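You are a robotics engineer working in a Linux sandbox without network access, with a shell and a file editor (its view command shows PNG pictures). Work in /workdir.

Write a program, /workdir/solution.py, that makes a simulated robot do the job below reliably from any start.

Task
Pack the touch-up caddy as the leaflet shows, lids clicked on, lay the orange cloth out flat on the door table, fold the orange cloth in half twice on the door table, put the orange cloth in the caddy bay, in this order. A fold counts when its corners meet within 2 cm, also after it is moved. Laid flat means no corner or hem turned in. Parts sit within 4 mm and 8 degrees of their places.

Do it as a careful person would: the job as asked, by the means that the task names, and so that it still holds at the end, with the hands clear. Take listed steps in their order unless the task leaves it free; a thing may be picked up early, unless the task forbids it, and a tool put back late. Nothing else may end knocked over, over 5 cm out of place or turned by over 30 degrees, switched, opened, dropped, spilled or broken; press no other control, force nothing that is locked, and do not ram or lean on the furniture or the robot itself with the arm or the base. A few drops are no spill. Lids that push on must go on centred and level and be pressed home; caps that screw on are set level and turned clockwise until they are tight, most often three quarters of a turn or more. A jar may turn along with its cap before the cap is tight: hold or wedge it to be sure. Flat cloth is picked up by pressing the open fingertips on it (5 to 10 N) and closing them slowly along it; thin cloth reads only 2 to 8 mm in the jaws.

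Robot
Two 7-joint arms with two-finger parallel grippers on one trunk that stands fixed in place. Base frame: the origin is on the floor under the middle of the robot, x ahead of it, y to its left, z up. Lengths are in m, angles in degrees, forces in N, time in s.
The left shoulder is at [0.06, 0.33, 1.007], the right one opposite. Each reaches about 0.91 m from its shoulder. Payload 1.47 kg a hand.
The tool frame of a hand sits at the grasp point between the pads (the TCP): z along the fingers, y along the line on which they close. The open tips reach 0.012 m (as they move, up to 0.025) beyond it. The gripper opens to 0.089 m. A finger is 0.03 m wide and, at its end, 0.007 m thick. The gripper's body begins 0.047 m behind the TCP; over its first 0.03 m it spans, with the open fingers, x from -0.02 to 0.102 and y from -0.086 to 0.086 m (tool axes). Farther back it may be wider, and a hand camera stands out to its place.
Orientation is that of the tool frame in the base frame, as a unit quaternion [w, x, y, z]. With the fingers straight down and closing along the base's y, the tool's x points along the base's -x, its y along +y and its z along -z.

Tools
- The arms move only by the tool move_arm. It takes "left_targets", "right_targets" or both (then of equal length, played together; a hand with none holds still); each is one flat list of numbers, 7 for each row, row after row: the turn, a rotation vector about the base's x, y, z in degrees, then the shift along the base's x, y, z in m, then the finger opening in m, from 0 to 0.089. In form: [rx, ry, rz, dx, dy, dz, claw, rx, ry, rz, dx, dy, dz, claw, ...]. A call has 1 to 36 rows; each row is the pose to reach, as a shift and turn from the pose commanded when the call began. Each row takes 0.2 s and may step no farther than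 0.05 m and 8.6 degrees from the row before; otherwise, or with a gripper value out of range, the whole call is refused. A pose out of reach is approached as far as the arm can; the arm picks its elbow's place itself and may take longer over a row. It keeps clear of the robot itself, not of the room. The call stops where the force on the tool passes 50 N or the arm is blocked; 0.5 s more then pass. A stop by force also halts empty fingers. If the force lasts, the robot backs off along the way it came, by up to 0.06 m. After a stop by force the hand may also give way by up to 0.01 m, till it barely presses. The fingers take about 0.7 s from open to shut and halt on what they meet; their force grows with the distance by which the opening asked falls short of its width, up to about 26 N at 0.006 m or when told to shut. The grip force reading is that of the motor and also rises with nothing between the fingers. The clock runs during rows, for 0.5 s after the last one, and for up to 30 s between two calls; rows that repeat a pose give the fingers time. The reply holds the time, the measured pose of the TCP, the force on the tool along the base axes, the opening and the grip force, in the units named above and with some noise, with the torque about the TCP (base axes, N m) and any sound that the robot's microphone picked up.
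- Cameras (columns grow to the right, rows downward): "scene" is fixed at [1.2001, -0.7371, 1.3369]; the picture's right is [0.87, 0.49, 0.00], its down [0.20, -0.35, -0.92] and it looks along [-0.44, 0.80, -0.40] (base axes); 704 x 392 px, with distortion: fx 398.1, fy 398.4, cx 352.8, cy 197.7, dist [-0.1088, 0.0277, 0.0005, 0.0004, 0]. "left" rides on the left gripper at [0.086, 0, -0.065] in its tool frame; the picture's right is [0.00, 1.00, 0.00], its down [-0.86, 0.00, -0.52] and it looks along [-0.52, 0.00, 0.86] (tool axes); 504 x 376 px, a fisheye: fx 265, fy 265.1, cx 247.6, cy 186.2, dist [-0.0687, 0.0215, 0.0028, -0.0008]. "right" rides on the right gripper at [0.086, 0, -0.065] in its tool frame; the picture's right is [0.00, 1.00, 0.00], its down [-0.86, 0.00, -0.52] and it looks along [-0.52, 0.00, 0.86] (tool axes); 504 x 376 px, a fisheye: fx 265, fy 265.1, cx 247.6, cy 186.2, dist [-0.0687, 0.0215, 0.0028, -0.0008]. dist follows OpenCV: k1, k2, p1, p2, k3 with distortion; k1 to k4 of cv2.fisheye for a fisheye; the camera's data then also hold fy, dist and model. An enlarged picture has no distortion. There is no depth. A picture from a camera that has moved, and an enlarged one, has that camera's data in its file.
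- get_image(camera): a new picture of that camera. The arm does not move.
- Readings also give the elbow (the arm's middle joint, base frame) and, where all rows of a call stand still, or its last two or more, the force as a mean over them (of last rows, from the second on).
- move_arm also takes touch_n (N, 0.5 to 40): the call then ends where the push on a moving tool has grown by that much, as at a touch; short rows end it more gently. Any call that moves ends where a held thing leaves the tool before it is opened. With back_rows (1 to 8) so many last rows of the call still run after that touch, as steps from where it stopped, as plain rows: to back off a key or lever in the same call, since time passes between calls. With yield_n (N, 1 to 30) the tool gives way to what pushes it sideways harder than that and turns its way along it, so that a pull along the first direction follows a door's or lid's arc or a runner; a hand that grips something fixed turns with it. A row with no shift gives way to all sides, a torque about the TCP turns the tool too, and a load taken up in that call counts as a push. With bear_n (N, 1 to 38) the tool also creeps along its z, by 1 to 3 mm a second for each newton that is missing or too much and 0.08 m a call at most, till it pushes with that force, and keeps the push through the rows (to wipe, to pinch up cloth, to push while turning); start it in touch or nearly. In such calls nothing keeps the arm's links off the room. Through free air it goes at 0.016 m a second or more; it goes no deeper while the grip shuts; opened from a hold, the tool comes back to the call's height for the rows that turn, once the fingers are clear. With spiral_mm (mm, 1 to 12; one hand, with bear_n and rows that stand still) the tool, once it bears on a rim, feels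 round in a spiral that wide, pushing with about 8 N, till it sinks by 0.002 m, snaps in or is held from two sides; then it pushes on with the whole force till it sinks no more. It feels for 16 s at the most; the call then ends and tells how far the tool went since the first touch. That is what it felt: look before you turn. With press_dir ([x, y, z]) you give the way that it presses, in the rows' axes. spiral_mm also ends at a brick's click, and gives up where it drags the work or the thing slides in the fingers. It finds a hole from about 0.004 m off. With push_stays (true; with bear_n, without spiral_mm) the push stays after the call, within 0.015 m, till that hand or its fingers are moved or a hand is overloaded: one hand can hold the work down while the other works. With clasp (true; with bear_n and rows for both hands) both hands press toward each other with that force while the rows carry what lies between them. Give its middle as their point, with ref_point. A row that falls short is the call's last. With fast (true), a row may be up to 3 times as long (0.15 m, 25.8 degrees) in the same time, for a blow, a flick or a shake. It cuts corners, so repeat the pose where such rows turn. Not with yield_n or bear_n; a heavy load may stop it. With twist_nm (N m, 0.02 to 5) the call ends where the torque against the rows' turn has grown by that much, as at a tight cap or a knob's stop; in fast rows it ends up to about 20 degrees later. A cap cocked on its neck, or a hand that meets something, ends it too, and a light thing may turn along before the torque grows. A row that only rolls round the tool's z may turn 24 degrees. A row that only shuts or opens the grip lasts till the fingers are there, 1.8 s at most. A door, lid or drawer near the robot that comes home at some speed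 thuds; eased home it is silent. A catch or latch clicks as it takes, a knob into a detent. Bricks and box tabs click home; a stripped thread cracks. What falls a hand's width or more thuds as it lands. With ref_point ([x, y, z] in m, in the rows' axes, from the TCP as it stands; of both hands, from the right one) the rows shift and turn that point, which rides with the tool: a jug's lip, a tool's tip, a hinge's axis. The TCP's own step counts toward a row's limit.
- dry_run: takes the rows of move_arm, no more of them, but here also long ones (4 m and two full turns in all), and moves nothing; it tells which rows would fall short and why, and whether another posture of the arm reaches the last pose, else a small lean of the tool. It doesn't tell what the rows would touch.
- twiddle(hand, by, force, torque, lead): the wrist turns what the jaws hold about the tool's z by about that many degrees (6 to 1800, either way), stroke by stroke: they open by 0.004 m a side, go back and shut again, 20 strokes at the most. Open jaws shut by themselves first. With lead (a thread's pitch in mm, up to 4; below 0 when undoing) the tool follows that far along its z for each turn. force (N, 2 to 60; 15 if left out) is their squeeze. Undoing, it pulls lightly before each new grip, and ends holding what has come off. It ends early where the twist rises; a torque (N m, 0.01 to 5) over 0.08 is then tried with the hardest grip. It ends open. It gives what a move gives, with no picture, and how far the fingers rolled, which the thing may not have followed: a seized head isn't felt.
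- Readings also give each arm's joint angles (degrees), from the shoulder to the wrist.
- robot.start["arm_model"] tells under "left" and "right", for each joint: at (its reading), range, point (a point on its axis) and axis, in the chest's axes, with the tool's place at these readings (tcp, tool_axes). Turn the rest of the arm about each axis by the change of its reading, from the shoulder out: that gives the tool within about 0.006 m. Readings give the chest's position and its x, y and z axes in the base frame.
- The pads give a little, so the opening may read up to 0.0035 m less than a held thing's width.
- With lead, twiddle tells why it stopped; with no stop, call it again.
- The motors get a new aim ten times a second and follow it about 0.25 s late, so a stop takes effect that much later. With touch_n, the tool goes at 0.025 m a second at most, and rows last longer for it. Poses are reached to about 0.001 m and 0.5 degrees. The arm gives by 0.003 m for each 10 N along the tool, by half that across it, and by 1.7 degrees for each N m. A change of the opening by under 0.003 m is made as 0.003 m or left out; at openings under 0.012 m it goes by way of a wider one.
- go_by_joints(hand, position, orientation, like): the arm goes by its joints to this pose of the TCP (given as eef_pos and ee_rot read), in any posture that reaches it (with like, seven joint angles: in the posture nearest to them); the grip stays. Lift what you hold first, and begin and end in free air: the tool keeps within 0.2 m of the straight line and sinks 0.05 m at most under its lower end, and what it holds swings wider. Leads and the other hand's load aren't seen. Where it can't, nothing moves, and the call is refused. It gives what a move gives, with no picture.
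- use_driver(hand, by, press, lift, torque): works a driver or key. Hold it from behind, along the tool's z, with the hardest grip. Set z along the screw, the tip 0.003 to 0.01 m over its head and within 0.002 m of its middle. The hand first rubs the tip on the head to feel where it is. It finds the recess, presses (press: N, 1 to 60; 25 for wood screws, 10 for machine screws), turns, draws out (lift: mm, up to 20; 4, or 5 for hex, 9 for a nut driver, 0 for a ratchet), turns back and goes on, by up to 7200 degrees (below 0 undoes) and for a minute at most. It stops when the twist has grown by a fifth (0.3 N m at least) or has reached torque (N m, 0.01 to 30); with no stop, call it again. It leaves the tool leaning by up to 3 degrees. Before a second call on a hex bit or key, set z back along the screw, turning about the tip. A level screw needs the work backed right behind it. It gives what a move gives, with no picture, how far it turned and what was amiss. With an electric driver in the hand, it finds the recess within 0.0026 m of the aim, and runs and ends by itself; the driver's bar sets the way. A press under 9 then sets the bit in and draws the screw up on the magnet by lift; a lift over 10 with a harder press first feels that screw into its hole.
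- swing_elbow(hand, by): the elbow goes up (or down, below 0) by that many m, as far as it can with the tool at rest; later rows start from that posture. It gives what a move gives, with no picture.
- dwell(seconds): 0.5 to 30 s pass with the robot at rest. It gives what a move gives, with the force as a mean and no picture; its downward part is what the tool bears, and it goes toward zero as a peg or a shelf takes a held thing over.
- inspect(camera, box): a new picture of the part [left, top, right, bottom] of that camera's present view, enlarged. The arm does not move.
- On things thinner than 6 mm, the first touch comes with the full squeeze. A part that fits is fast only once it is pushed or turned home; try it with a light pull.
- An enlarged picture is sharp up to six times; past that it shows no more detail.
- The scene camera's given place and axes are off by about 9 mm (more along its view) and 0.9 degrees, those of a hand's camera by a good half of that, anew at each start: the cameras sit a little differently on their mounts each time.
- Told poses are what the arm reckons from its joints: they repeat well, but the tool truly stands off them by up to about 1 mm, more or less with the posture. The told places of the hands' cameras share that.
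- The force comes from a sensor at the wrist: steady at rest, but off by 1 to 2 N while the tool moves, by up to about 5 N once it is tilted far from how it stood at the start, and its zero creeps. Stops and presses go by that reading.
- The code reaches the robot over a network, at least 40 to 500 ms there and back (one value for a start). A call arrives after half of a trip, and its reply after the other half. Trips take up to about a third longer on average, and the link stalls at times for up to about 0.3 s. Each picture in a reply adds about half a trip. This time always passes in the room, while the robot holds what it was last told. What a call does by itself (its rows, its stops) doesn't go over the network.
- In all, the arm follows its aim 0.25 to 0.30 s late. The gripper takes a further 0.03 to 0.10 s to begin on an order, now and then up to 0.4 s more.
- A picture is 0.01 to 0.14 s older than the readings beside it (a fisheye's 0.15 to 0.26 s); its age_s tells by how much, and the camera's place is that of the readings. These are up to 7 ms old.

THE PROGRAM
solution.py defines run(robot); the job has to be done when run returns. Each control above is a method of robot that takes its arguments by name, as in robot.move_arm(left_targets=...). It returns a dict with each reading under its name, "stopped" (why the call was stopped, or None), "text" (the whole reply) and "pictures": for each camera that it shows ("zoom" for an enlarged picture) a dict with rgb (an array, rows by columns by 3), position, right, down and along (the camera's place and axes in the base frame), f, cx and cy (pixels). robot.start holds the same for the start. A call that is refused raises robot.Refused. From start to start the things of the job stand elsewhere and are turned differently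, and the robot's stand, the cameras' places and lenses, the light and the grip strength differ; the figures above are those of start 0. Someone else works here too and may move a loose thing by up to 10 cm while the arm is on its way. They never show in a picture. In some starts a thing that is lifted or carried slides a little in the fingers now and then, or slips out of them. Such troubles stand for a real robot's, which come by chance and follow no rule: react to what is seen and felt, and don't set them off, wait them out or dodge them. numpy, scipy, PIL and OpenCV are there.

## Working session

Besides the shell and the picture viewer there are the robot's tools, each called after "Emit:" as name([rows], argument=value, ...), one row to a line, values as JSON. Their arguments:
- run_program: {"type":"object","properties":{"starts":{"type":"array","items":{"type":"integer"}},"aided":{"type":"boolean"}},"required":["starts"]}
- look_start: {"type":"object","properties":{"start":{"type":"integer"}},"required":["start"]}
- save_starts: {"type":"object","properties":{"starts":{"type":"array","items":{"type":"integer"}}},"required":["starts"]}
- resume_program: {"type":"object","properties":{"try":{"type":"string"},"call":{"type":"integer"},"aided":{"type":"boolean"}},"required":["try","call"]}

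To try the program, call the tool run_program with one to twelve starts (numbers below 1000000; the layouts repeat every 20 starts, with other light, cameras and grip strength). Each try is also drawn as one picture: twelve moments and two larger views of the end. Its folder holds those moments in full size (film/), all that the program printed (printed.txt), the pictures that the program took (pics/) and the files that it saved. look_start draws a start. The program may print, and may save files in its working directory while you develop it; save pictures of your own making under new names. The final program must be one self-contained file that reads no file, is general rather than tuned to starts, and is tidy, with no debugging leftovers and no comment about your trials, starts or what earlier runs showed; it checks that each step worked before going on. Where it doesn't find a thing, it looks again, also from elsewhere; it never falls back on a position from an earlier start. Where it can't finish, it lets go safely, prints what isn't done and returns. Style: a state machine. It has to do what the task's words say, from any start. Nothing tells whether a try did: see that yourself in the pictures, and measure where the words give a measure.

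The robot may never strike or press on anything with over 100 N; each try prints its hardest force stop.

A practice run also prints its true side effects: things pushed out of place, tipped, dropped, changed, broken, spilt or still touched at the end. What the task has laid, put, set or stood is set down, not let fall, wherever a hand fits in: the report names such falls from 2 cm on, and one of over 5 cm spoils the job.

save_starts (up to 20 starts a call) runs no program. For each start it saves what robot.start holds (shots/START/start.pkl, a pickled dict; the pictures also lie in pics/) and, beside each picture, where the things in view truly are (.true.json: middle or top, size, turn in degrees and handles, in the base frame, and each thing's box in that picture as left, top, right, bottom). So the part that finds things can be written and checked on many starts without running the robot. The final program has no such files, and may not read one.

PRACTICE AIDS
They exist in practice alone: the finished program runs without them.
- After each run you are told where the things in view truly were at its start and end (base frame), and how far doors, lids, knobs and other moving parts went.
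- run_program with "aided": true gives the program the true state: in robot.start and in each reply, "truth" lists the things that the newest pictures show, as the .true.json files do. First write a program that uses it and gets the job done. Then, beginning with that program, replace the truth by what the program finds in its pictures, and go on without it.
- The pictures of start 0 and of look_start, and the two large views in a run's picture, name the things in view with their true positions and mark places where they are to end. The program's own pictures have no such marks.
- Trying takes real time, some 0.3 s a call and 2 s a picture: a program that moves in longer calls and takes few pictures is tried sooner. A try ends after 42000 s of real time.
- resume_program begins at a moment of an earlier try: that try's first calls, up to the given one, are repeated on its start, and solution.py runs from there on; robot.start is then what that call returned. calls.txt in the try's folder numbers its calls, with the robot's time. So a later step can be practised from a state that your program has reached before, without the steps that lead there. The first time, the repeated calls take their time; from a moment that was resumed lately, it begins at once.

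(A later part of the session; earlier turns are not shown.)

```bash
cd /workdir; cat src/e_cloth.py src/h_job.py src/z_dbg.py
```

```text
# ---------------------------------------------------------------- the cloth as it is seen

SIDE = 0.31


@dataclass
class Tip:
    index: int          # on the rim
    xy: np.ndarray
    inward: np.ndarray
    angle: float
    doubt: float        # that it is a corner of the cloth, in degrees


def cloth_mask(plan, wood):
    """The largest orange patch. Beyond the table's edge it has to differ from the reddish floor as well."""
    tint, x = tints(cv2.GaussianBlur(plan.rgb, (0, 0), 0.8)) - wood, plan.grid[..., 0]
    orange = plan.seen & (tint[..., 0] > 0.18) & (tint[..., 2] > -1.2) & ((x > TABLE_NEAR + 0.008) | (tint[..., 1] > 0.24)) & (x < TABLE_FAR - 0.03)
    orange = cv2.morphologyEx(orange.astype(np.uint8), cv2.MORPH_CLOSE, np.ones((3, 3), np.uint8))
    contours = sorted(cv2.findContours(orange, cv2.RETR_EXTERNAL, cv2.CHAIN_APPROX_NONE)[0], key=cv2.contourArea)
    return cv2.drawContours(np.zeros_like(orange), contours[-1:], -1, 1, -1)


def fit_line(points):
    """Direction and a point of the line through the points."""
    return cv2.fitLine(points * 1e3, cv2.DIST_HUBER, 0, 0.01, 0.01).reshape(2, 2) / [[1.0], [1e3]]


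def table_edge(view, y):
    """The x of the table's near edge."""
    plan = Map(view, (TABLE_NEAR, y), (0.02, 0.18))
    change = length(gaussian_filter1d(tints(plan.rgb) * (3, 3, 1), 1.5, axis=0, order=1))
    return plan.grid[np.median(change[:, abs(plan.grid[0, :, 1] - y) > 0.09], 1).argmax(), 0, 0]


def far_end(points, expected, angle):
    """How far the middle of a strip's end lies from where it is expected, given points that cover the strip."""
    ahead, aside = own(np.r_[expected, angle], points).T
    middle = abs(aside) < 0.06
    if middle.sum() < 500:
        return np.zeros(2)
    end = np.percentile(ahead[middle], 97) + 0.002
    sides = np.percentile(aside[ahead > end - 0.03], (1, 99))
    return turned((end, sides.mean() if abs(np.ptp(sides) - SIDE / 2) < 0.015 else 0), angle)


class Outline:
    """The cloth's silhouette: its rim, anticlockwise in steps of a millimetre, the tips that stand out of it and the four sides that fit it."""

    def __init__(self, plan, mask):
        self.plan = plan  #dbg
        self.share = mask.sum() * plan.cell ** 2 / SIDE ** 2
        self.middle = plan.grid[mask > 0].mean(0)
        contour = max(cv2.findContours(mask, cv2.RETR_EXTERNAL, cv2.CHAIN_APPROX_NONE)[0], key=len)
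        rim = gaussian_filter1d(plan.xy(contour[:, 0]), 1.0, axis=0, mode='wrap')
        rim = rim if cross(rim, np.roll(rim, -1, 0)).sum() > 0 else rim[::-1]
        rim = np.vstack([rim, rim[:1]])
        run = np.r_[0, np.cumsum(length(np.diff(rim, axis=0)))]
        self.rim = np.stack([np.interp(np.arange(0, run[-1], 0.001), run, axis) for axis in rim.T], 1)
        self.tips = self.find_tips()
        self.corners = self.fit_corners()
        self.sides = length(self.corners - np.roll(self.corners, 1, 0))
        self.gaps = np.array([self.gap(corner) for corner in self.corners])

    def find_tips(self):
        def bend(span):
            back, ahead = (unit(np.roll(self.rim, k, 0) - self.rim) for k in (span, -span))
            return np.degrees(np.arctan2(cross(ahead, back), (ahead * back).sum(1))) % 360, unit(ahead + back)

        (close, _), (wide, inward), (widest, _) = bend(8), bend(25), bend(45)
        angles, tips = (wide + close) / 2, []
        while angles.min() < 145 or not tips:
            i = angles.argmin()
            tips.append(Tip(i, self.rim[i], inward[i], angles[i], (abs(close[i] - 100) + abs(wide[i] - 92) + abs(widest[i] - 90)) / 3))
            angles[np.arange(i - 20, i + 21) % len(angles)] = 180
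        return tips

    def fit_corners(self):
        box = cv2.boxPoints(cv2.minAreaRect(self.rim.astype(np.float32))).astype(float)
        box = box if cross(box[1] - box[0], box[2] - box[1]) > 0 else box[::-1]
        lines = []
        for a, b in zip(box, np.roll(box, -1, 0)):
            run, depth = (self.rim - a) @ (b - a) / length(b - a) ** 2, cross(unit(b - a), self.rim - a)
            side = self.rim[(abs(run - 0.5) < 0.36) & (depth < 0.3 * length(box - np.roll(box, 1, 0)).min())]
            lines.append(fit_line(side if len(side) > 30 else np.array([a, b])))
        crossings = [p + u * cross(q - p, v) / cross(u, v) if abs(cross(u, v)) > 0.7 else corner for corner, (u, p), (v, q) in zip(box, np.roll(lines, 1, 0), lines)]
        return np.array(crossings, float)

    def gap(self, corner):
        """How far the rim falls short of a corner, or of the point where the two hems next to it would meet."""
        nearest = length(self.rim - corner).argmin()
        (u, p), (v, q) = (fit_line(self.rim.take(nearest + side * np.arange(18, 60), 0, mode='wrap')) for side in (-1, 1))
        blunt = -self.depth(p + u * cross(q - p, v) / cross(u, v)) if abs(cross(u, v)) > 0.85 else 0.015
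        return max(-self.depth(corner), blunt, 0)

    def depth(self, xy):
        """How far a spot lies inside the rim."""
        return cv2.pointPolygonTest((self.rim * 1e3).astype(np.float32), tuple(xy * 1e3), True) / 1e3

    def nearest(self, spots):
        return self.rim[length(np.asarray(spots)[:, None] - self.rim).argmin(1)]

    def midline(self, toward):
        """The middle of the side that faces a direction, and that of the opposite side."""
        middles = self.nearest((self.corners + np.roll(self.corners, -1, 0)) / 2)
        first = (middles @ along(toward)).argmax()
        return middles[first], middles[first - 2]

    def outward(self, i):
        """The direction in which the side from corner i - 1 to corner i faces."""
        return turned(unit(self.corners[i] - self.corners[i - 1]), -90)

    def ends(self):
        """The two points of the rim that lie farthest apart."""
        rim = self.rim[::3]
        apart = length(rim[:, None] - rim)
        return rim[list(np.unravel_index(apart.argmax(), apart.shape))]

    def hems(self):
        """(doubt, a, b) for all stretches of the rim that could be a whole hem from corner a to corner b."""
        for a, b in permutations(self.tips, 2):
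            stretch = np.roll(self.rim, -a.index, 0)[:(b.index - a.index) % len(self.rim) + 1]
            span, way = length(b.xy - a.xy), unit(b.xy - a.xy)
            if 0.22 < span < SIDE + 0.02 and len(stretch) < 360:
                sharper, blunter = sorted((a.angle, b.angle))
                bow = abs(cross(way, stretch - a.xy)).max()
                yield abs(span - 0.3) / 0.025 + bow / 0.015 + max(sharper - 100, 0) / 5 + max(blunter - 105, 0) / 20 + 0.8 * abs(way[0]), a.xy, b.xy


# ---------------------------------------------------------------- how to pinch the cloth

PINCH, SCOOP = 0.042, 0.06                 # openings from which the fingers pinch, and take an overhang
BITE = 0.026                               # how much of an overhang the fingers take
OFF_TABLE = TABLE_NEAR - 0.025             # x at which the cloth hangs in front of the table
HOLDING = 0.0007                           # least opening with cloth between the shut fingers


@dataclass
class Pinch:
    arm: Arm
    xy: np.ndarray
    floor: float
    yaw: float
    tilt: float
    opening: float
    inward: np.ndarray   # the finger on this side keeps its place while the other one closes on it; zero: both move

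    @property
    def held(self):
        """Where the fingers meet."""
        closing = along(self.yaw + 90)
        return self.xy + self.opening / 2 * closing * np.sign(closing @ self.inward)

    def pose(self, height, claw):
        xy = self.held + (self.xy - self.held) * claw / self.opening
        return (*tip_pose(xy, self.floor + height, self.yaw, self.tilt, claw), claw)


def plan_pinch(arm, xy, floor, yaws, opening, inward, cloud):
    """The pinch at the first of the yaws that the arm reaches fairly upright and clear of the points, or None."""
    choices = []
    for rank, yaw in enumerate(yaws):
        pinch = Pinch(arm, xy, floor, yaw, 0.0, opening, np.asarray(inward))
        pinch.tilt = max(arm.least_tilt(spot, floor, yaw) for spot in (xy, pinch.held))
        if pinch.tilt <= 32 and clearance(*pinch.pose(0, opening), near(cloud, xy, 0.2)) > 0.003:
            choices.append((rank + max(pinch.tilt - 16, 0) / 4, pinch))
    return min(choices, key=lambda choice: choice[0])[1] if choices and xy[0] > TABLE_NEAR + 0.02 else None


def around(yaw, most):
    """Angles that stray ever farther from a yaw, to both sides."""
    return yaw + np.array(sorted(range(-most, most + 1, 15), key=abs))


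class Job:
    """What the states share, and the first and last states."""

    LEFT_POSTURE, RIGHT_POSTURE = [-30, 0, 0, 80, 15, 60, -35], [10, -30, 0, 100, 0, 70, 10]

    def __init__(self, robot):
        self.rig = Rig(robot)
        self.eye = Eye(self.rig)
        self.rack = self.wood = None   # pose of the caddy's rack; tints of its bare wood
        self.packing, self.standing, self.folding = Packing(self), Standing(self), Folding(self)

    def get_ready(self):
        """Turns both hands so that their cameras are on the far side."""
        rig, (left, right) = self.rig, self.rig.arms
        rig.move({left: [(at(left.p, 1.25), None)] * 2, right: [([0.3, right.p[1], 1.22], None), ([0.3, -0.2, 1.25], None)]})
        rig.swing(right, [0.33, -0.25, 1.2], tool(0, 30), self.RIGHT_POSTURE)
        rig.swing(left, *self.eye.pose([0.55, 0.6, 1.33], 0, 28), self.LEFT_POSTURE)
        return self.packing.find_caddy

    def give_up(self):
        """Lowers whatever the hands hold until it touches, lets go, and puts the stand back unless the cloth is in its way."""
        for arm in self.rig.arms:
            if arm.claw < arm.width and arm.width > HOLDING:
                self.rig.go(arm, (at(arm.p, TABLE + 0.03), None), step=0.02, touch_n=4)
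                self.rig.go(arm, (None, None, min(arm.width + 0.02, WIDE)), still=2)
            self.rig.go(arm, (arm.p - 0.08 * arm.R[:, 2], None))
        if self.standing.goal is not None and self.standing.is_clear_of(self.folding.see_in_room()):
            return self.standing.bring_back
        return self.withdraw

    def withdraw(self):
        left = self.rig.left
        self.rig.go(left, (at(left.p, max(left.p[2], 1.2)), None))

    def undone(self):
        standing, folding = self.standing, self.folding
        steps = [(f'packing the {seat.colour} {seat.kind.name}', seat.filled) for seat in self.packing.seats] or [('packing the caddy', False)]
        steps += [('laying the cloth flat', folding.flat), ('folding the cloth twice', folding.folds == 2), ('putting the cloth in the bay', folding.stowed),
                  ('putting the leaflet back', standing.home is None or length(standing.pose[:2] - standing.home[:2]) < 0.04)]
        return [step for step, done in steps if not done]


def run(robot):
    job = Job(robot)
    state, after_trouble = job.get_ready, [job.give_up, job.withdraw]
    state = dbg_begin(job, state)  #dbg
    while state:
        try:
            dbg_state(job, state)  #dbg
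            state = state()
        except (Trouble, robot.Refused) as trouble:
            print('Trouble:', trouble)
            state = after_trouble.pop(0) if after_trouble else None
    undone = job.undone()
    print('Not done: ' + '; '.join(undone) if undone else 'All done.')


import builtins, pickle
from itertools import combinations
np.set_printoptions(precision=3, suppress=True, linewidth=220)
DBG = dict(n=0, stop=None, state='')
def dbg(*a):
    with open('log.txt', 'a') as f: builtins.print(*a, file=f)
def tru(things):
    d = {}
    for t in things or []: d.setdefault(t['name'], t)
    return d
def true_near(things, xy):
    c = [t for t in things or [] if 'centre' in t and 'yaw' in t]
    t = min(c, key=lambda t: np.linalg.norm(np.array(t['centre'][:2]) - xy[:2]), default=None)
    return t and (t['centre'], t['yaw'], t.get('tilt'))
def heard(rig): return [l.replace('the force on the tool changed by as much as was asked; ', 'TOUCH').replace("the commanded pose now lies on the row's line, as far along as the tool got", '').replace('stopped in ', '') for l in rig.reply['text'].split('\n') if not l.startswith(('left_', 'right_', 'time', 'chest', 'left joints', 'right joints', 'hardest', 'stops so'))][:3]
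def dbg_move(rig, part, options):
    miss = {a.side: ((a.p - t[-1][0]) * 1e3).round() for a, t in part.items()}
    with open('joints.txt', 'a') as f: builtins.print(rig.reply['time_s'], DBG['state'], *[(a.side[0], a.p, np.round(a.joints).astype(int).tolist()) for a in part], heard(rig) or '', file=f)
    if 'touch_n' not in options and 'bear_n' not in options and (rig.reply['stopped'] or max(length(m) for m in miss.values()) > 5): dbg('  !move', rig.reply['time_s'], miss, str(heard(rig))[:400])
def dbg_save(im, tag):
    im = np.ascontiguousarray(im); cv2.putText(im, '%s %s' % (DBG.get('k', ''), tag), (5, im.shape[0] - 8), 0, 0.7, (255, 255, 255)); cv2.imwrite('see%02d.png' % DBG['n'], im); DBG['n'] += 1
def dbg_cloth(s):
    o = s.outline; c = tru(s.eye.truth).get('orange cloth'); C = np.array(c['own_corners']) if c else np.zeros((4, 3))
    dbg('SEE', DBG['n'], DBG['state'], s.last, 't', s.rig.reply['time_s'], 'share %.3f' % o.share, 'sides', (o.sides * 1e3).round(), 'gaps', (o.gaps * 1e3).round(), c and c['lies_open'], 'd', (np.array([length(a - b) for a, b in combinations(C, 2)]) * 1e3).round(), 'z', (C[:, 2] * 1e3 - 880).round())
    im = np.clip(o.plan.rgb, 0, 255).astype(np.uint8)[..., ::-1].copy()
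    for t in o.tips: cv2.putText(im, '%d' % t.angle, tuple(o.plan.cells(t.xy).astype(int).tolist()), 0, 0.4, (255, 255, 255))
    for k, q in enumerate(C): cv2.circle(im, tuple(o.plan.cells(q).astype(int).tolist()), 2, (255, 0, 0), -1); cv2.putText(im, 'abcd'[k], tuple((o.plan.cells(q + 0.012 * at(unit(o.middle - q[:2]), 0)) + (-4, 4)).astype(int).tolist()), 0, 0.45, (255, 60, 0))
    with open('outlines.pkl', 'ab') as f: pickle.dump(dict(n=DBG['n'], rgb=o.plan.rgb.astype(np.uint8), origin=o.plan.origin, wood=s.job.wood, C=C, last=s.last), f)
    big = np.full((430, 500, 3), 60, np.uint8); h, w = min(im.shape[0], 430), min(im.shape[1], 500); big[(430 - h) // 2:(430 - h) // 2 + h, (500 - w) // 2:(500 - w) // 2 + w] = im[:h, :w]
    dbg_save(big, '%s %s' % (DBG['state'][:11], s.last or ''))
def dbg_shot(s, tag, xy, half=0.19, z=0.98):
    cam = DBG['scene']; d = (at(xy, z) - cam['position']) @ np.stack([cam['right'], cam['down'], cam['along']], 1); u = np.array([cam['cx'], cam['cy']]) + cam['f'] * d[:2] / d[2]; h = cam['f'] * half / d[2]
    try: r = s.rig.robot.inspect(camera='scene', box=[int(v) for v in (*np.clip(u - (h, 0.86 * h), 0, (660, 350)), *np.clip(u + (h, 0.86 * h), 40, (704, 392)))])
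    except Exception as e: return dbg('no shot', e)
    c = tru(r.get('truth')).get('orange cloth'); dbg('SHOT', DBG['n'], tag, s.left.width, s.right.width, c and c['own_corners']); dbg_save(cv2.resize(r['pictures']['zoom']['rgb'][..., ::-1], (500, 430)), tag)
def dbg_stand(s, pose):
    t = tru(s.eye.truth).get('leaflet'); dbg('stand', pose, round(spot_stand.score, 2), t and (t['centre'], t['yaw']))
def dbg_state(job, state):
    DBG['state'] = state.__name__
    if state.__self__ is not job.packing: dbg('>', state.__name__, job.rig.reply['time_s'])
    dbg_hook(job, state)
def dbg_begin(job, state):
    robot = job.rig.robot; pics = robot.start.setdefault('pictures', {})
    for cam in ('left', 'scene'):
        if cam not in pics: pics.update(robot.get_image(camera=cam)['pictures'])
    DBG['scene'] = pics['scene']
    return dbg_first(job, state)
def dbg_hook(job, state): pass
def dbg_first(job, state): return state
def dbg_views(s, views, kind, colour, xy):
    with open('views.pkl', 'ab') as f: pickle.dump(dict(pics=[v.picture for v in views], kind=kind.name, colour=colour, xy=xy, things=s.eye.truth, mount=s.eye.mount, rack=s.job.rack, wood=s.job.wood, known=[(p.kind.name, p.colour, p.cloud()) for p in s.known()]), f)
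def dbg_carry(s, route): return route
def dbg_near(s, tag):
    ims = []
    for arm in s.rig.arms:
        r = s.rig.robot.inspect(camera=arm.side, box=[98, 80, 398, 304]); ims.append(cv2.resize(r['pictures']['zoom']['rgb'][..., ::-1], (288, 215)))
        if arm is s.left: c = tru(r.get('truth')).get('orange cloth')
    dbg('NEAR', DBG['n'], tag, c and c['own_corners']); dbg_save(np.pad(np.vstack(ims), ((0, 0), (106, 106), (0, 0))), tag)
```

```bash
cd /workdir; sed -n 1,260p src/g_fold.py
```

```text
class Standing:
    """The states that slide the leaflet's stand out of the way and back."""

    PARKED = 0.925

    def __init__(self, job):
        self.job, self.rig, self.eye = job, job.rig, job.eye
        self.pose = self.home = self.goal = self.then = None
        self.slides = 0

    def find(self):
        """Looks for the stand where it should be, then from other places."""
        expected = self.pose if self.pose is not None else np.array([0.5, self.job.rack[1] - 0.58])
        models = [(BOARD[[3, 0, 1, 2]], 0.62, 0.58), (PLATE, 0.52, 0.84)]
        for aside, (corners, camera_x, x) in product((0, 0.15, -0.15), models[::1 if expected[0] < 0.72 else -1]):
            y = expected[1] + aside
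            self.rig.go(self.rig.left, (*self.eye.pose([camera_x, y + 0.04, 1.38], 0, 25), WIDE), still=1)
            view = self.eye.look((0.65, y), (0.35, 0.42), TABLE + 0.1)
            pose = spot_stand(view, self.job.wood, corners, (x, y), (0.2, 0.2))
            dbg_stand(self, pose)  #dbg
            if pose is not None:
                self.pose = pose
                return
        raise Trouble('the leaflet was not found')

    def note_place(self):
        self.find()
        self.home = self.pose
        return self.job.folding.find_heap

    def park(self):
        self.goal, self.then, self.slides = np.array([self.PARKED, self.home[1] + 0.015, 0]), self.job.folding.look_at_cloth, 0
        return self.check

    def bring_back(self):
        self.goal, self.then, self.slides = self.home, self.job.withdraw, 0
        return self.check

    def check(self):
        self.find()
        if length(self.pose[:2] - self.goal[:2]) < 0.02 and abs(self.pose[2] - self.goal[2]) < 6:
            return self.then
        self.slides += 1
        if self.slides > 4:
            raise Trouble('the leaflet cannot be slid')
        return self.slide

    def slide(self):
        """The right hand takes the stand by its gusset from behind and slides it along the table."""
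        rig, arm = self.rig, self.rig.right
        blocked = rig.go(arm, (*gusset_hold(self.pose, 0.13), 0.06), gusset_hold(self.pose, 0.04), gusset_hold(self.pose), still=1)
        if not blocked:
            rig.go(arm, (None, None, 0), still=1)
            dbg('gusset', arm.width)  #dbg
            if 0.001 < arm.width < 0.007:
                way = self.goal - self.pose
                aside = np.array([0, max(self.pose[1], self.goal[1]), 0])
                between = [(self.pose + share * way) * (1, 0, 1) + aside for share in (0.08, 0.92)]
                if not rig.go(arm, *map(gusset_hold, [*between, self.goal]), step=0.035):
                    self.pose = self.goal
        rig.go(arm, (None, None, 0.05), (None, None), (arm.p - 0.11 * arm.R[:, 2], None))
        if arm.p[0] > 0.6:
            rest = self.job.folding.rest(arm)
            rig.go(arm, (rest[0] + (0.13, 0.1, -0.02), rest[1]))
            rig.swing(arm, *rest, self.job.RIGHT_POSTURE)
        return self.check

    def is_clear_of(self, outline):
        """Whether the stand can slide away without running into the cloth."""
        return outline.rim[:, 1].min() > placed(self.home, STAND_HALF * (1, 1))[1] + 0.01


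class Folding:
    """The states that lay the cloth out, fold it and put it into the bay."""

    MOST_LAYS = 26
    BLUNT = 0.0065     # a corner that falls short by more is stroked
    CREASE_Y = 0.075   # where both arms reach the ends of a crease that runs along x

    def __init__(self, job):
        self.job, self.rig, self.eye = job, job.rig, job.eye
        self.left, self.right = job.rig.arms
        self.outline = self.pinches = None
        self.last, self.let_go_at = None, np.zeros((0, 2))   # the last kind of lay, and where it ended
        self.lays = self.square_lays = self.failures = 0
        self.stroked = np.inf   # the worst corner before the last strokes since the last lay
        self.missed = []   # pinches that took nothing
        self.folds = 0
        self.flat = self.stowed = False
        self.chance = np.random.default_rng(0)

    @property
    def y(self):
        """The middle of the room that the stand has left."""
        return self.job.standing.home[1] + 0.035

    def rest(self, arm):
        return np.array([0.42, self.y + (0.3 if arm is self.left else -0.4), 1.17]), tool(0, 30)

    # ---- looking

    def see(self, ys, z=TABLE):
        """The cloth's outline, from the first of these places along the table that shows all of it."""
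        for y in ys:
            plans = {self.left: [(*self.eye.pose([0.52, y, 1.36], 0, 26), WIDE)]}
            if self.job.standing.pose[0] > 0.8:
                plans[self.right] = [(*self.rest(self.right), WIDE)]
            self.rig.move(plans, still=1)
            for arm in plans:
                self.rig.raise_elbow(arm)
            plan = Map(self.eye.look((0.65, y), 0.34), (0.65, y), 0.34, z, 0.003)
            mask = cloth_mask(plan, self.job.wood)
            if mask.sum() * plan.cell ** 2 > 0.005 and not mask[:, :4].any() and not mask[:, -4:].any():
                low, high = plan.grid[mask > 0].min(0), plan.grid[mask > 0].max(0)
                middle, half = (low + high) / 2, (high - low) / 2 + 0.025
                plan = Map(self.eye.look(middle, half), middle, half, z)
                self.outline = Outline(plan, cloth_mask(plan, self.job.wood))
                dbg_cloth(self)  #dbg
                return self.outline
        raise Trouble('the cloth was not found')

    def see_in_room(self):
        return self.see(self.y + np.array([0, 0.2, 0.45, -0.12]))

    # ---- pinching and letting go

    def plan(self, arm, xy, yaws, opening, inward=(0, 0)):
        """A pinch, or None; there is none on the rack, nor past the stand's end, where other things lie."""
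        floor, standing = ground(self.job.rack, xy), self.job.standing
        if floor >= RACK_TOP or xy[1] < standing.home[1] - STAND_HALF[1] + 0.015:
            return None
        return plan_pinch(arm, xy, floor, yaws, opening, inward, np.vstack([self.job.packing.obstacles(), stand_cloud(standing.pose)]))

    def approach(self, pinches, claw):
        def way(pinch):
            p, R, _ = pinch.pose(0.03, claw)
            return [(p - 0.07 * R[:, 2], R, claw), (p, R, claw)]

        stopped = self.rig.move({pinch.arm: way(pinch) for pinch in pinches})
        if stopped:
            self.raise_hands(pinch.arm for pinch in pinches)
        return not stopped

    def pinch(self, pinches):
        """Presses the open fingertips on the cloth, closes them along it and lifts a little. Lets go again unless every hand holds."""
        opening = pinches[0].opening
        if not self.approach(pinches, opening):
            return False
        closing = [(-0.0035, claw) for claw in np.linspace(opening, 0, int(opening / 0.0052) + 1)]
        steps = [(0.008, opening), (-0.0035, opening), *closing, (-0.0035, 0), (0.004, 0), (0.004, 0), (0.014, 0), (0.03, 0)]
        stopped = self.rig.move({pinch.arm: [pinch.pose(*step) for step in steps] for pinch in pinches})
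        dbg('pinch', stopped, [(np.round(p.xy, 3).tolist(), round(p.yaw), int(p.tilt), p.arm.width) for p in pinches])  #dbg
        if stopped or min(pinch.arm.width for pinch in pinches) < HOLDING:
            self.unpinch(pinches)
            return False
        return True

    def unpinch(self, pinches):
        """A pinch played backwards: the pressing fingertips draw the gathered cloth flat again."""
        claws = np.arange(0.006, pinches[0].opening + 0.009, 0.007)
        steps = [(0.006, 0), (-0.0012, 0), *[(-0.0012, claw) for claw in claws], (-0.0012, claws[-1]), (0.02, claws[-1])]
        self.rig.move({pinch.arm: [pinch.pose(*step) for step in steps] for pinch in pinches}, step=0.03)
        self.raise_hands(pinch.arm for pinch in pinches)

    def raise_hands(self, arms):
        self.rig.move({arm: [(at(arm.p, max(arm.p[2], TABLE + 0.13)), None)] for arm in arms})

    def release_at(self, arm, xy, yaw, inward, least_tilt=0):
        tilt = max(arm.least_tilt(xy - 0.03 * inward, TABLE, yaw), arm.least_tilt(xy, TABLE, yaw), least_tilt)
        return Pinch(arm, xy - PINCH / 2 * inward, TABLE, yaw, tilt if tilt < 32 else 0, PINCH, inward)

    # ---- laying the cloth out

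    def count_lay(self):
        self.lays += 1
        self.stroked = np.inf
        if self.lays > self.MOST_LAYS:
            raise Trouble('the cloth could not be laid out and folded neatly')

    def tip_pinches(self):
        """(doubt, tip, pinch) for the ways in which the left hand can take a tip. Those far from where the cloth was last held are likely to be corners."""
        outline = self.outline
        origin = self.let_go_at.mean(0) if len(self.let_go_at) else outline.middle
        for tip, turn in product(outline.tips, (0, 45, -45, 90)):
            for inset in (0.036, 0.05, 0.065, 0.085):
                pinch = self.plan(self.left, tip.xy + inset * tip.inward, wrap(around(heading(tip.inward) + 90 + turn, 15), 180), PINCH, tip.inward * (turn != 90))
                if pinch and outline.depth(pinch.xy) > 0.006:
                    failed = sum(length(pinch.xy - old.xy) < 0.02 and 1 + (abs(wrap(pinch.yaw - old.yaw, 180)) < 25) for old in self.missed)
                    yield tip.doubt + 800 * inset - 300 * length(tip.xy - origin) + abs(turn) / 8 + pinch.tilt / 2 + 12 * failed, tip, pinch
                    break

    def lay_from_one_hand(self, courses, turn_over=False):
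        """Lets the cloth hang from a tip and draws it out along the one of the courses (start, end) that suits the wrist."""
        rig, arm = self.rig, self.left
        choices = list(self.tip_pinches())
        if not choices:
            raise Trouble('no part of the cloth is within reach')
        _, tip, pinch = min(choices, key=lambda choice: choice[0] + 6 * self.failures * self.chance.normal())
        if not self.pinch([pinch]):
            self.missed.append(pinch)
            return
        trailing = pinch.yaw - heading(tip.inward) + 180 * turn_over
        yaw, start, end = min(((wrap(trailing + heading(start - end)), start, end) for start, end in courses), key=lambda course: abs(course[0]))
        yaw, way, first = np.clip(yaw, -120, 120), unit(end - start), arm.p[:2]
        dbg('one hand', tip.xy, round(tip.angle), round(tip.doubt), yaw)  #dbg
        hang = [(first, 0.15, pinch.yaw), ((first + start) / 2, 0.46, (pinch.yaw + yaw) / 2), (start, 0.46, yaw)]
        lay = [(start, 0.4), (end - 0.07 * way, 0.035), (end, 0.008)]
        stopped = rig.go(arm, *[carrying(*goal) for goal in hang], still=2)
        stopped = stopped or rig.go(arm, *[carrying(xy, height, yaw) for xy, height in lay], step=0.04)
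        if stopped:
            rig.go(arm, (at(arm.p, max(arm.p[2], TABLE + 0.2)), None, PINCH))
        else:
            self.unpinch([self.release_at(arm, end, yaw, -way)])
        self.last, self.let_go_at, self.missed = 'one hand', end[None], []

    def find_heap(self):
        """Takes the cloth out of the stand's way, into the lane between the stand and the caddy."""
        lane = (self.job.standing.home[1] + STAND_HALF[1] + self.job.rack[1] - BAY_HALF[1]) / 2 + 0.01
        outline = self.see(lane + np.array([-0.05, 0.2, -0.3]))
        if self.job.standing.is_clear_of(outline):
            return self.job.standing.park
        self.count_lay()
        self.lay_from_one_hand([(np.array([0.42, lane]), np.array([0.83, lane]))])
        return self.find_heap

    def lay_anew(self):
        """A cloth that was spread out before is turned over, which brings corners that are tucked under to the top."""
        ends = np.array([(0.59, self.y + 0.27), (0.59, self.y - 0.19)])
        self.lay_from_one_hand([ends, ends[::-1] + (0, -0.05)], self.last == 'square')
        return self.look_at_cloth

    def look_at_cloth(self):
        """Decides what the cloth needs next in order to lie flat."""
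        before = self.outline.share
        outline = self.see_in_room()
        self.folds = 0
        spread = outline.share > 0.97 and outline.sides.min() > SIDE - 0.012
        if outline.share > 0.9 and self.BLUNT < outline.gaps.max() < min(self.stroked - 0.004, 0.05):
            return self.stroke_corners
        self.flat = spread and outline.gaps.max() < min(0.0075 + 0.001 * self.square_lays, 0.011)
        if self.flat:
            return self.fold_first
        self.count_lay()
        self.failures = self.failures + 1 if abs(outline.share - before) < 0.04 and outline.share < 0.9 else 0
        if self.last == 'square' and self.square_lays % 4 == 0:
            return self.lay_anew
        for kind, a, b in self.holds():
            if (a - b) @ (0.5, 1) < 0:
                a, b = b, a
            yaws = around(heading(a - b) - 90, 45 if kind == 'square' else 75)
            self.pinches = [self.plan(self.left, a, yaws, PINCH, b - a), self.plan(self.right, b, yaws, PINCH, a - b)]
            if all(self.pinches) and length(a - b) > 0.17:
                self.last = kind
                return self.lay_from_both_hands
        return self.lay_anew

    def stroke_corners(self):
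        """At each corner that falls short, one hand holds the cloth down while a fingertip of the other one strokes outward."""
```

```bash
cd /workdir; sed -n 260,489p src/g_fold.py
```

```text
        """At each corner that falls short, one hand holds the cloth down while a fingertip of the other one strokes outward."""
        outline = self.outline
        self.stroked = outline.gaps.max()
        for corner, gap in zip(outline.corners[outline.gaps > self.BLUNT], outline.gaps[outline.gaps > self.BLUNT]):
            inward = unit(outline.corners.mean(0) - corner)
            arm, other = self.rig.arms[::1 if inward[1] < 0 else -1]
            yaw, first = wrap(heading(inward) + 90, 180), corner + max(2 * gap + 0.024, 0.075) * inward
            aside = turned(inward, 90) * np.sign(cross(inward, corner - arm.shoulder[:2]))

            def stroke(xy, height, lean):
                return one_finger(xy, height + np.sin(np.radians(lean)) @ (FINGERTIP, HALF_FINGER), leaning(lean[1] * aside - lean[0] * inward) @ tool(yaw), WIDE, inward)

            lean = next((lean for lean in sorted(product(range(8, 33, 4), range(0, 21, 4)), key=sum) if arm.reaches(*stroke(corner, 0, lean)[:2])), None)
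            hold = self.plan(other, corner + 0.34 * inward, [yaw], 0.01)
            dbg('stroke', arm.side, corner, gap, yaw, lean, bool(hold))  #dbg
            if lean and hold and self.plan(arm, corner + 0.04 * inward, [yaw], WIDE):
                steps = [(first, 0.008, 0.008), (first, 0.008, -0.004), (first, -0.0015, -0.004)]
                steps += [(xy, -0.0015, -0.004) for xy in np.linspace(first, corner, 8)] + [(corner, 0.01, -0.004), (corner, 0.03, 0.03)]
                if not self.rig.move({arm: [stroke(first, height, lean) for height in (0.1, 0.03)], other: [hold.pose(height, 0.01) for height in (0.1, 0.03)]}):
                    self.rig.move({arm: [stroke(xy, height, lean) for xy, height, _ in steps], other: [hold.pose(height, 0.01) for *_, height in steps]})
                self.raise_hands(self.rig.arms)
        return self.look_at_cloth

    def holds(self):
        """Pairs of spots for the two hands, the most promising first: the ends of a hem where one shows, else those of a diagonal."""
        outline = self.outline

        def at_hem(a, b):
            way = unit(b - a)
            return a + 0.03 * way + 0.012 * turned(way, 90), b - 0.03 * way + 0.012 * turned(way, 90)

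        if outline.share > 0.7:
            corners = np.where(outline.gaps[:, None] < 0.02, outline.corners, outline.nearest(outline.corners))
            far = max(range(4), key=lambda i: outline.outward(i)[0])
            turn_it = outline.gaps[[far - 1, far]].max() > max(outline.gaps[[far - 3, far - 2]].max(), 0.0075)
            flaws = outline.gaps + np.roll(outline.gaps, 1) + abs(outline.sides - SIDE)
            for i in (far + np.array([-1, 0, 2] if turn_it else [0, -1, 2])) % 4 if outline.share > 0.93 else flaws.argsort():
                if max(outline.gaps[i - 1], outline.gaps[i]) < 0.05:
                    yield 'square', *at_hem(corners[i - 1], corners[i])
        for doubt, a, b in sorted(outline.hems(), key=lambda hem: hem[0]):
            if doubt < (7 if self.last == 'diagonal' else 2.2) and self.last != 'hem':
                yield 'hem', *at_hem(a, b)
        a, b = outline.ends()
        if length(b - a) > 0.335 and self.last != 'diagonal':
            yield 'diagonal', a + 0.03 * unit(b - a), b - 0.03 * unit(b - a)

    def pair(self, middle, angle, apart, height, yaw=-90, lean=(0, 0)):
        """Poses of both hands on a line at that angle, the left one ahead. Their yaw counts from the line; near the parked stand they lean away from it."""
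        spots = [middle + side * apart / 2 * along(angle) for side in (1, -1)]
        return {arm: carrying(xy, height, angle + yaw, (max(lean[0], 250 * (xy[0] - 0.66)), lean[1])) for arm, xy in zip(self.rig.arms, spots)}

    def carry(self, pairs, **options):
        return self.rig.move({arm: [pair[arm] for pair in pairs] for arm in self.rig.arms}, **options)

    def lay_from_both_hands(self):
        """Hangs the cloth from both hands, pulls it taut and draws it out on the table, the same face up.

        Where it can, it draws it up over the table's edge, which combs out corners that are tucked under."""
        rig, (a, b) = self.rig, (pinch.held for pinch in self.pinches)
        if not self.pinch(self.pinches):
            self.last = None
            return self.look_at_cloth
        angle, apart, middle = heading(a - b), length(a - b) - 0.008, (a + b) / 2
        toward_robot = (self.outline.middle - middle) @ along(angle - 90) > -0.02
        top, height = np.array([0.69 if toward_robot else 0.45, self.y]), 0.27 if self.last == 'diagonal' else 0.335
        lean = (10 * toward_robot, 0)
        self.carry([self.pair((middle + top) / 2, (angle + 90) / 2, apart, 0.6 * height), self.pair(top, 90, apart, height, lean=2 * np.array(lean))], still=1)
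        before, spread = self.left.p[1] - self.right.p[1], np.array([0, (0.39 - apart) / 2, 0])
        if min(self.left.width, self.right.width) > HOLDING:
            rig.move({self.left: [(self.left.p + spread, None)], self.right: [(self.right.p - spread, None)]}, step=0.02, touch_n=2)
            apart += self.left.p[1] - self.right.p[1] - before - 0.003
        dbg('taut', self.last, toward_robot, round(apart, 3), self.left.width, self.right.width)  #dbg
        self.last = 'diagonal' if apart > 0.3 else self.last
        drop = 0.3 if apart < 0.27 else 0.24
        if toward_robot or min(self.left.width, self.right.width) < HOLDING:
            end = 0.7 - drop
            path = [(0.78, drop + 0.03)] * 3 + [(0.768, drop), (end + 0.08, 0.025), (end, 0.008)]
        else:
            end = 0.42 + drop
            path = [(OFF_TABLE, drop + 0.03)] * 3 + [(OFF_TABLE, drop - 0.1), (0.41, drop - 0.1), (end - 0.06, 0.025), (end, 0.008)]
        pairs = [self.pair(np.array([x, self.y]), 90, apart, height, lean=lean) for x, height in path]
        if self.carry(pairs, step=0.04):
            self.carry([self.pair(np.array([0.6, self.y]), 90, apart, 0.2), pairs[-1]])
        self.let_go_at = (end, self.y) + np.outer((1, -1), (0, apart / 2))
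        self.unpinch([self.release_at(arm, xy, 0, np.array([0, side]), 0 if toward_robot else 8) for arm, xy, side in zip(rig.arms, self.let_go_at, (-1, 1))])
        self.square_lays += self.last == 'square'
        return self.look_at_cloth

    # ---- folding

    def fold_first(self):
        """Lifts the cloth by its midline, so that the halves hang together, and draws it out with the crease along x and one end at the table's edge."""
        opening, way = 0.05, along(-90)
        a, b = self.outline.midline(90)
        line = heading(a - b)
        a, b = a - HALF_FINGER * along(line), b + HALF_FINGER * along(line)
        pinches = [self.plan(arm, xy, [line], opening) for arm, xy in zip(self.rig.arms, (a, b))]
        if not all(pinches) or not self.pinch(pinches):
            self.count_lay()
            return self.lay_anew if self.chance.random() < 0.3 else self.look_at_cloth
        apart, drop = length(a - b) - 0.001, (SIDE - opening) / 2
        end = np.array([TABLE_NEAR + 0.01 + HALF_FINGER, self.CREASE_Y]) - opening / 2 * way

        def pair(near, angle, height, lean):
            return self.pair(near + apart / 2 * along(angle), angle, apart, height, 0, lean * along(angle + 90))

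        start, skew = end - (drop + 0.065) * way + (0.012, 0), 15
        self.carry([pair(b + share * (start - b), line + share * (skew - line), drop + 0.03, 15 * share) for share in (0, 1 / 3, 2 / 3, 1)], step=0.025, still=2)
        dbg_shot(self, 'up', start + (0.14, 0))  #dbg
        lay = [(0.97, drop + 0.01, 15), (0.69, drop - 0.015, 20), (0.2, 0.028, 30), (0, 0.011, 35)]
        self.carry([pair(end + share * (start - end), skew * share ** 1.5, height, lean) for share, height, lean in lay], step=0.025)
        dbg('folded', self.left.width, self.right.width)  #dbg
        self.leave_cloth(self.rig.arms, way)
        self.last, self.let_go_at = None, np.zeros((0, 2))
        return self.check_first_fold

    def leave_cloth(self, arms, way):
        """Opens the fingers a little and draws them off the edge that they hold, which they tip over."""
        leaving = [(0.004, 0, 0.012), (0.01, 0, 0.018), (0.024, 0.006, 0.018), (0.045, 0.025, 0.018), (0.04, 0.06, 0.018)]
        self.rig.move({arm: [(arm.p + at(ahead * way, rise), None, claw) for ahead, rise, claw in leaving] for arm in arms})

    def check_first_fold(self):
        outline = self.see(self.CREASE_Y + np.array([0.04, 0.25, -0.12]))
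        short, long = np.sort(outline.sides).reshape(2, 2)
        if abs(short - SIDE / 2).max() < 0.012 and abs(long - SIDE).max() < 0.016 and outline.gaps.max() < 0.011:
            self.folds = 1
            return self.fold_second
        return self.look_at_cloth

    def take_overhang(self, ends):
        """Takes the cloth's near end by its faces, at one spot for each arm. Gives where the hands then are, or None.

        One finger presses on the cloth and slides it over the table's edge, the other one closes on it from below."""
        y = np.mean([end[1] for end in ends.values()])
        edge = table_edge(self.eye.look((TABLE_NEAR, y), (0.03, 0.19)), y) + 0.003
        near, far = self.outline.midline(180)
        angle = heading(far - near)
        dbg('edge', edge, list(ends.values()), angle)  #dbg

        def move(steps):
            def pose(arm, slid, height, lean, claw):
                R = leaning((lean, 0)) @ tool((90 if arm is self.left else -90) + (1 - slid) * angle)
                first = ends[arm] + BITE * along(angle)
                return one_finger(first + slid * (edge - first[0]) * along(0), height, R, claw, along(0))

            return self.rig.move({arm: [pose(arm, *step) for step in steps] for arm in ends})

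        if move([(0, 0.12, 0, SCOOP), (0, 0.035, 0, SCOOP)]):
            return None
        slide = [(0, 0.015), (0, 0.004), (0, -0.001)] + [(slid, -0.001) for slid in np.linspace(0, 1, 2 + int(abs(near[0] + BITE - edge) / 0.008))]
        scoop = [(0.001, lean, SCOOP) for lean in range(0, 36, 7)] + [(0.001, 35, claw) for claw in np.linspace(SCOOP, 0.022, 6)]
        scoop += [(0.006, 35, 0.014), (0.009, 35, 0.006)] + [(0.01, 35, 0)] * 3
        stopped = move([(*step, 0, SCOOP) for step in slide]); dbg_near(self, 'slid')  #dbg
        slide = []  #dbg
        stopped = move([(*step, 0, SCOOP) for step in slide] + [(1, *step) for step in scoop])
        dbg('scoop', stopped, [(arm.width, arm.force) for arm in ends])  #dbg
        dbg_near(self, 'scooped')  #dbg
        if stopped or min(arm.width for arm in ends) < 2 * HOLDING:
            move([(1, 0.012, 35, SCOOP), (1, 0.012, 0, SCOOP), (1, 0.1, 0, SCOOP)])
            return None
        return np.array([(edge, end[1] + BITE * along(angle)[1]) for end in ends.values()])

    def fold_second(self):
        """Takes one end of the cloth by its corners, draws the cloth nearer, and lays that end on the other one."""
        near, far = self.outline.midline(180)
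        angle, upper = heading(far - near), SIDE / 2 - BITE
        way, lanes = along(angle), np.outer((1, -1), (SIDE / 4 - HALF_FINGER - 0.002) * along(angle + 90))
        spots = self.take_overhang(dict(zip(self.rig.arms, self.outline.nearest(near + lanes))))
        if spots is None:
            self.count_lay()
            return self.check_first_fold

        def carry(origins, steps, **options):
            self.carry([{arm: carrying(xy + ahead * way, height, yaw + angle, lean * way) for arm, xy, yaw in zip(self.rig.arms, origins, (90, -90))}
                        for ahead, height, lean in steps], **options)

        crease = spots.mean(0) + 0.015 * way
        carry(spots, [(-0.02, 0.035, 30)], step=0.02)
        carry(crease + lanes, [(-0.55 * upper, 0.92 * upper, 15)], step=0.02, still=2)
        dbg_shot(self, 'drawn', crease, 0.15, 0.93)  #dbg
        carry(crease + lanes, [(-0.25 * upper, 0.98 * upper, 10), (0.15 * upper, 0.92 * upper, 0), (0.45 * upper, 0.72 * upper, 0)], step=0.02, still=2)
        expected = crease + SIDE / 2 * way
        plan = Map(self.eye.look(expected, (0.06, 0.11)), expected, (0.06, 0.11))
        shift = far_end(plan.grid[cloth_mask(plan, self.job.wood) > 0], expected, angle)
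        dbg('far end', expected, shift, self.eye.truth and tru(self.eye.truth).get('orange cloth', {}).get('own_corners'))  #dbg
        dbg_save(np.pad(cv2.resize(plan.rgb[..., ::-1].astype(np.uint8), None, fx=2, fy=2), ((95, 95), (30, 30), (0, 0))), 'far')  #dbg
        carry(expected + shift - BITE * way + lanes, [(-0.008, 0.06, -20), (0.003, 0.035, -33), (0, 0.013, -35)], step=0.015, still=1)
        dbg('folded', self.left.width, self.right.width)  #dbg
        dbg_shot(self, 'over', expected, 0.13, 0.9)  #dbg
        self.leave_cloth(self.rig.arms, way)
        return self.check_second_fold

    def check_second_fold(self):
        outline = self.see(self.CREASE_Y + np.array([0.04, 0.25, -0.12]))
        if abs(outline.sides - SIDE / 2).max() < 0.016 and outline.gaps.max() < 0.016:
            self.folds = 2
            return self.take_folded
        return self.look_at_cloth

    # ---- into the bay

    def take_folded(self):
        if self.take_overhang({self.left: self.outline.midline(180)[0]}) is None:
            self.count_lay()
            return self.check_second_fold
        return self.stow

    def stow(self):
        """Hangs the folded cloth from the hand and draws it over the bay's side wall, so that its loose corners trail."""
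        rig, arm, rack, drop = self.rig, self.left, self.job.rack, SIDE / 2 - BITE
        way, floor = along(rack[2] + 90), BAY_FLOOR - TABLE
        end = placed(rack, BAY_MIDDLE) + (drop - SIDE / 4 + 0.002) * way
        start, lifted = end - (drop + 0.11) * way, arm.p[:2] + (drop + 0.02, 0)
        rig.go(arm, carrying(arm.p[:2] + (0.6 * drop, 0), 0.8 * drop, 90, (20, 0)), carrying(lifted, drop + 0.03, 90), step=0.025)
        dbg_shot(self, 'lifted', arm.p)  #dbg
        rig.go(arm, *[carrying(lifted + share * (start - lifted), drop + 0.03, 90 + share * (rack[2] - 90)) for share in (1 / 3, 2 / 3, 1)], step=0.025, still=2)
        dbg_shot(self, 'over', start)  #dbg
        lay = [(drop + 0.1, drop + 0.02, 0), (drop + 0.02, drop - 0.005, 10), (0.04, floor + 0.035, 25), (0, floor + 0.013, 30)]
        rig.go(arm, *[carrying(end - back * way, height, rack[2], -lean * way) for back, height, lean in lay], step=0.02)
        dbg('stowed', arm.width)  #dbg
        dbg_shot(self, 'laid', end, 0.14, 0.9)  #dbg
        rig.go(arm, *[(arm.p + at(ahead * way, rise), None, claw) for ahead, rise, claw in ((0.002, 0, 0.012), (0.008, 0.001, 0.016), (0.02, 0.012, 0.016), (0.035, 0.035, 0.016), (0.04, 0.12, 0.016))])
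        return self.check_bay

    def check_bay(self):
        rack = self.job.rack
        outline = self.see(rack[1] + np.array([0, -0.3, -0.55]), BAY_FLOOR + 0.004)
        inside = (abs(own(rack, outline.rim) - BAY_MIDDLE) < BAY_HALF + 0.006).all()
        self.stowed = inside and abs(outline.share - 0.25) < 0.05
        return self.job.standing.bring_back if self.stowed else self.look_at_cloth
```

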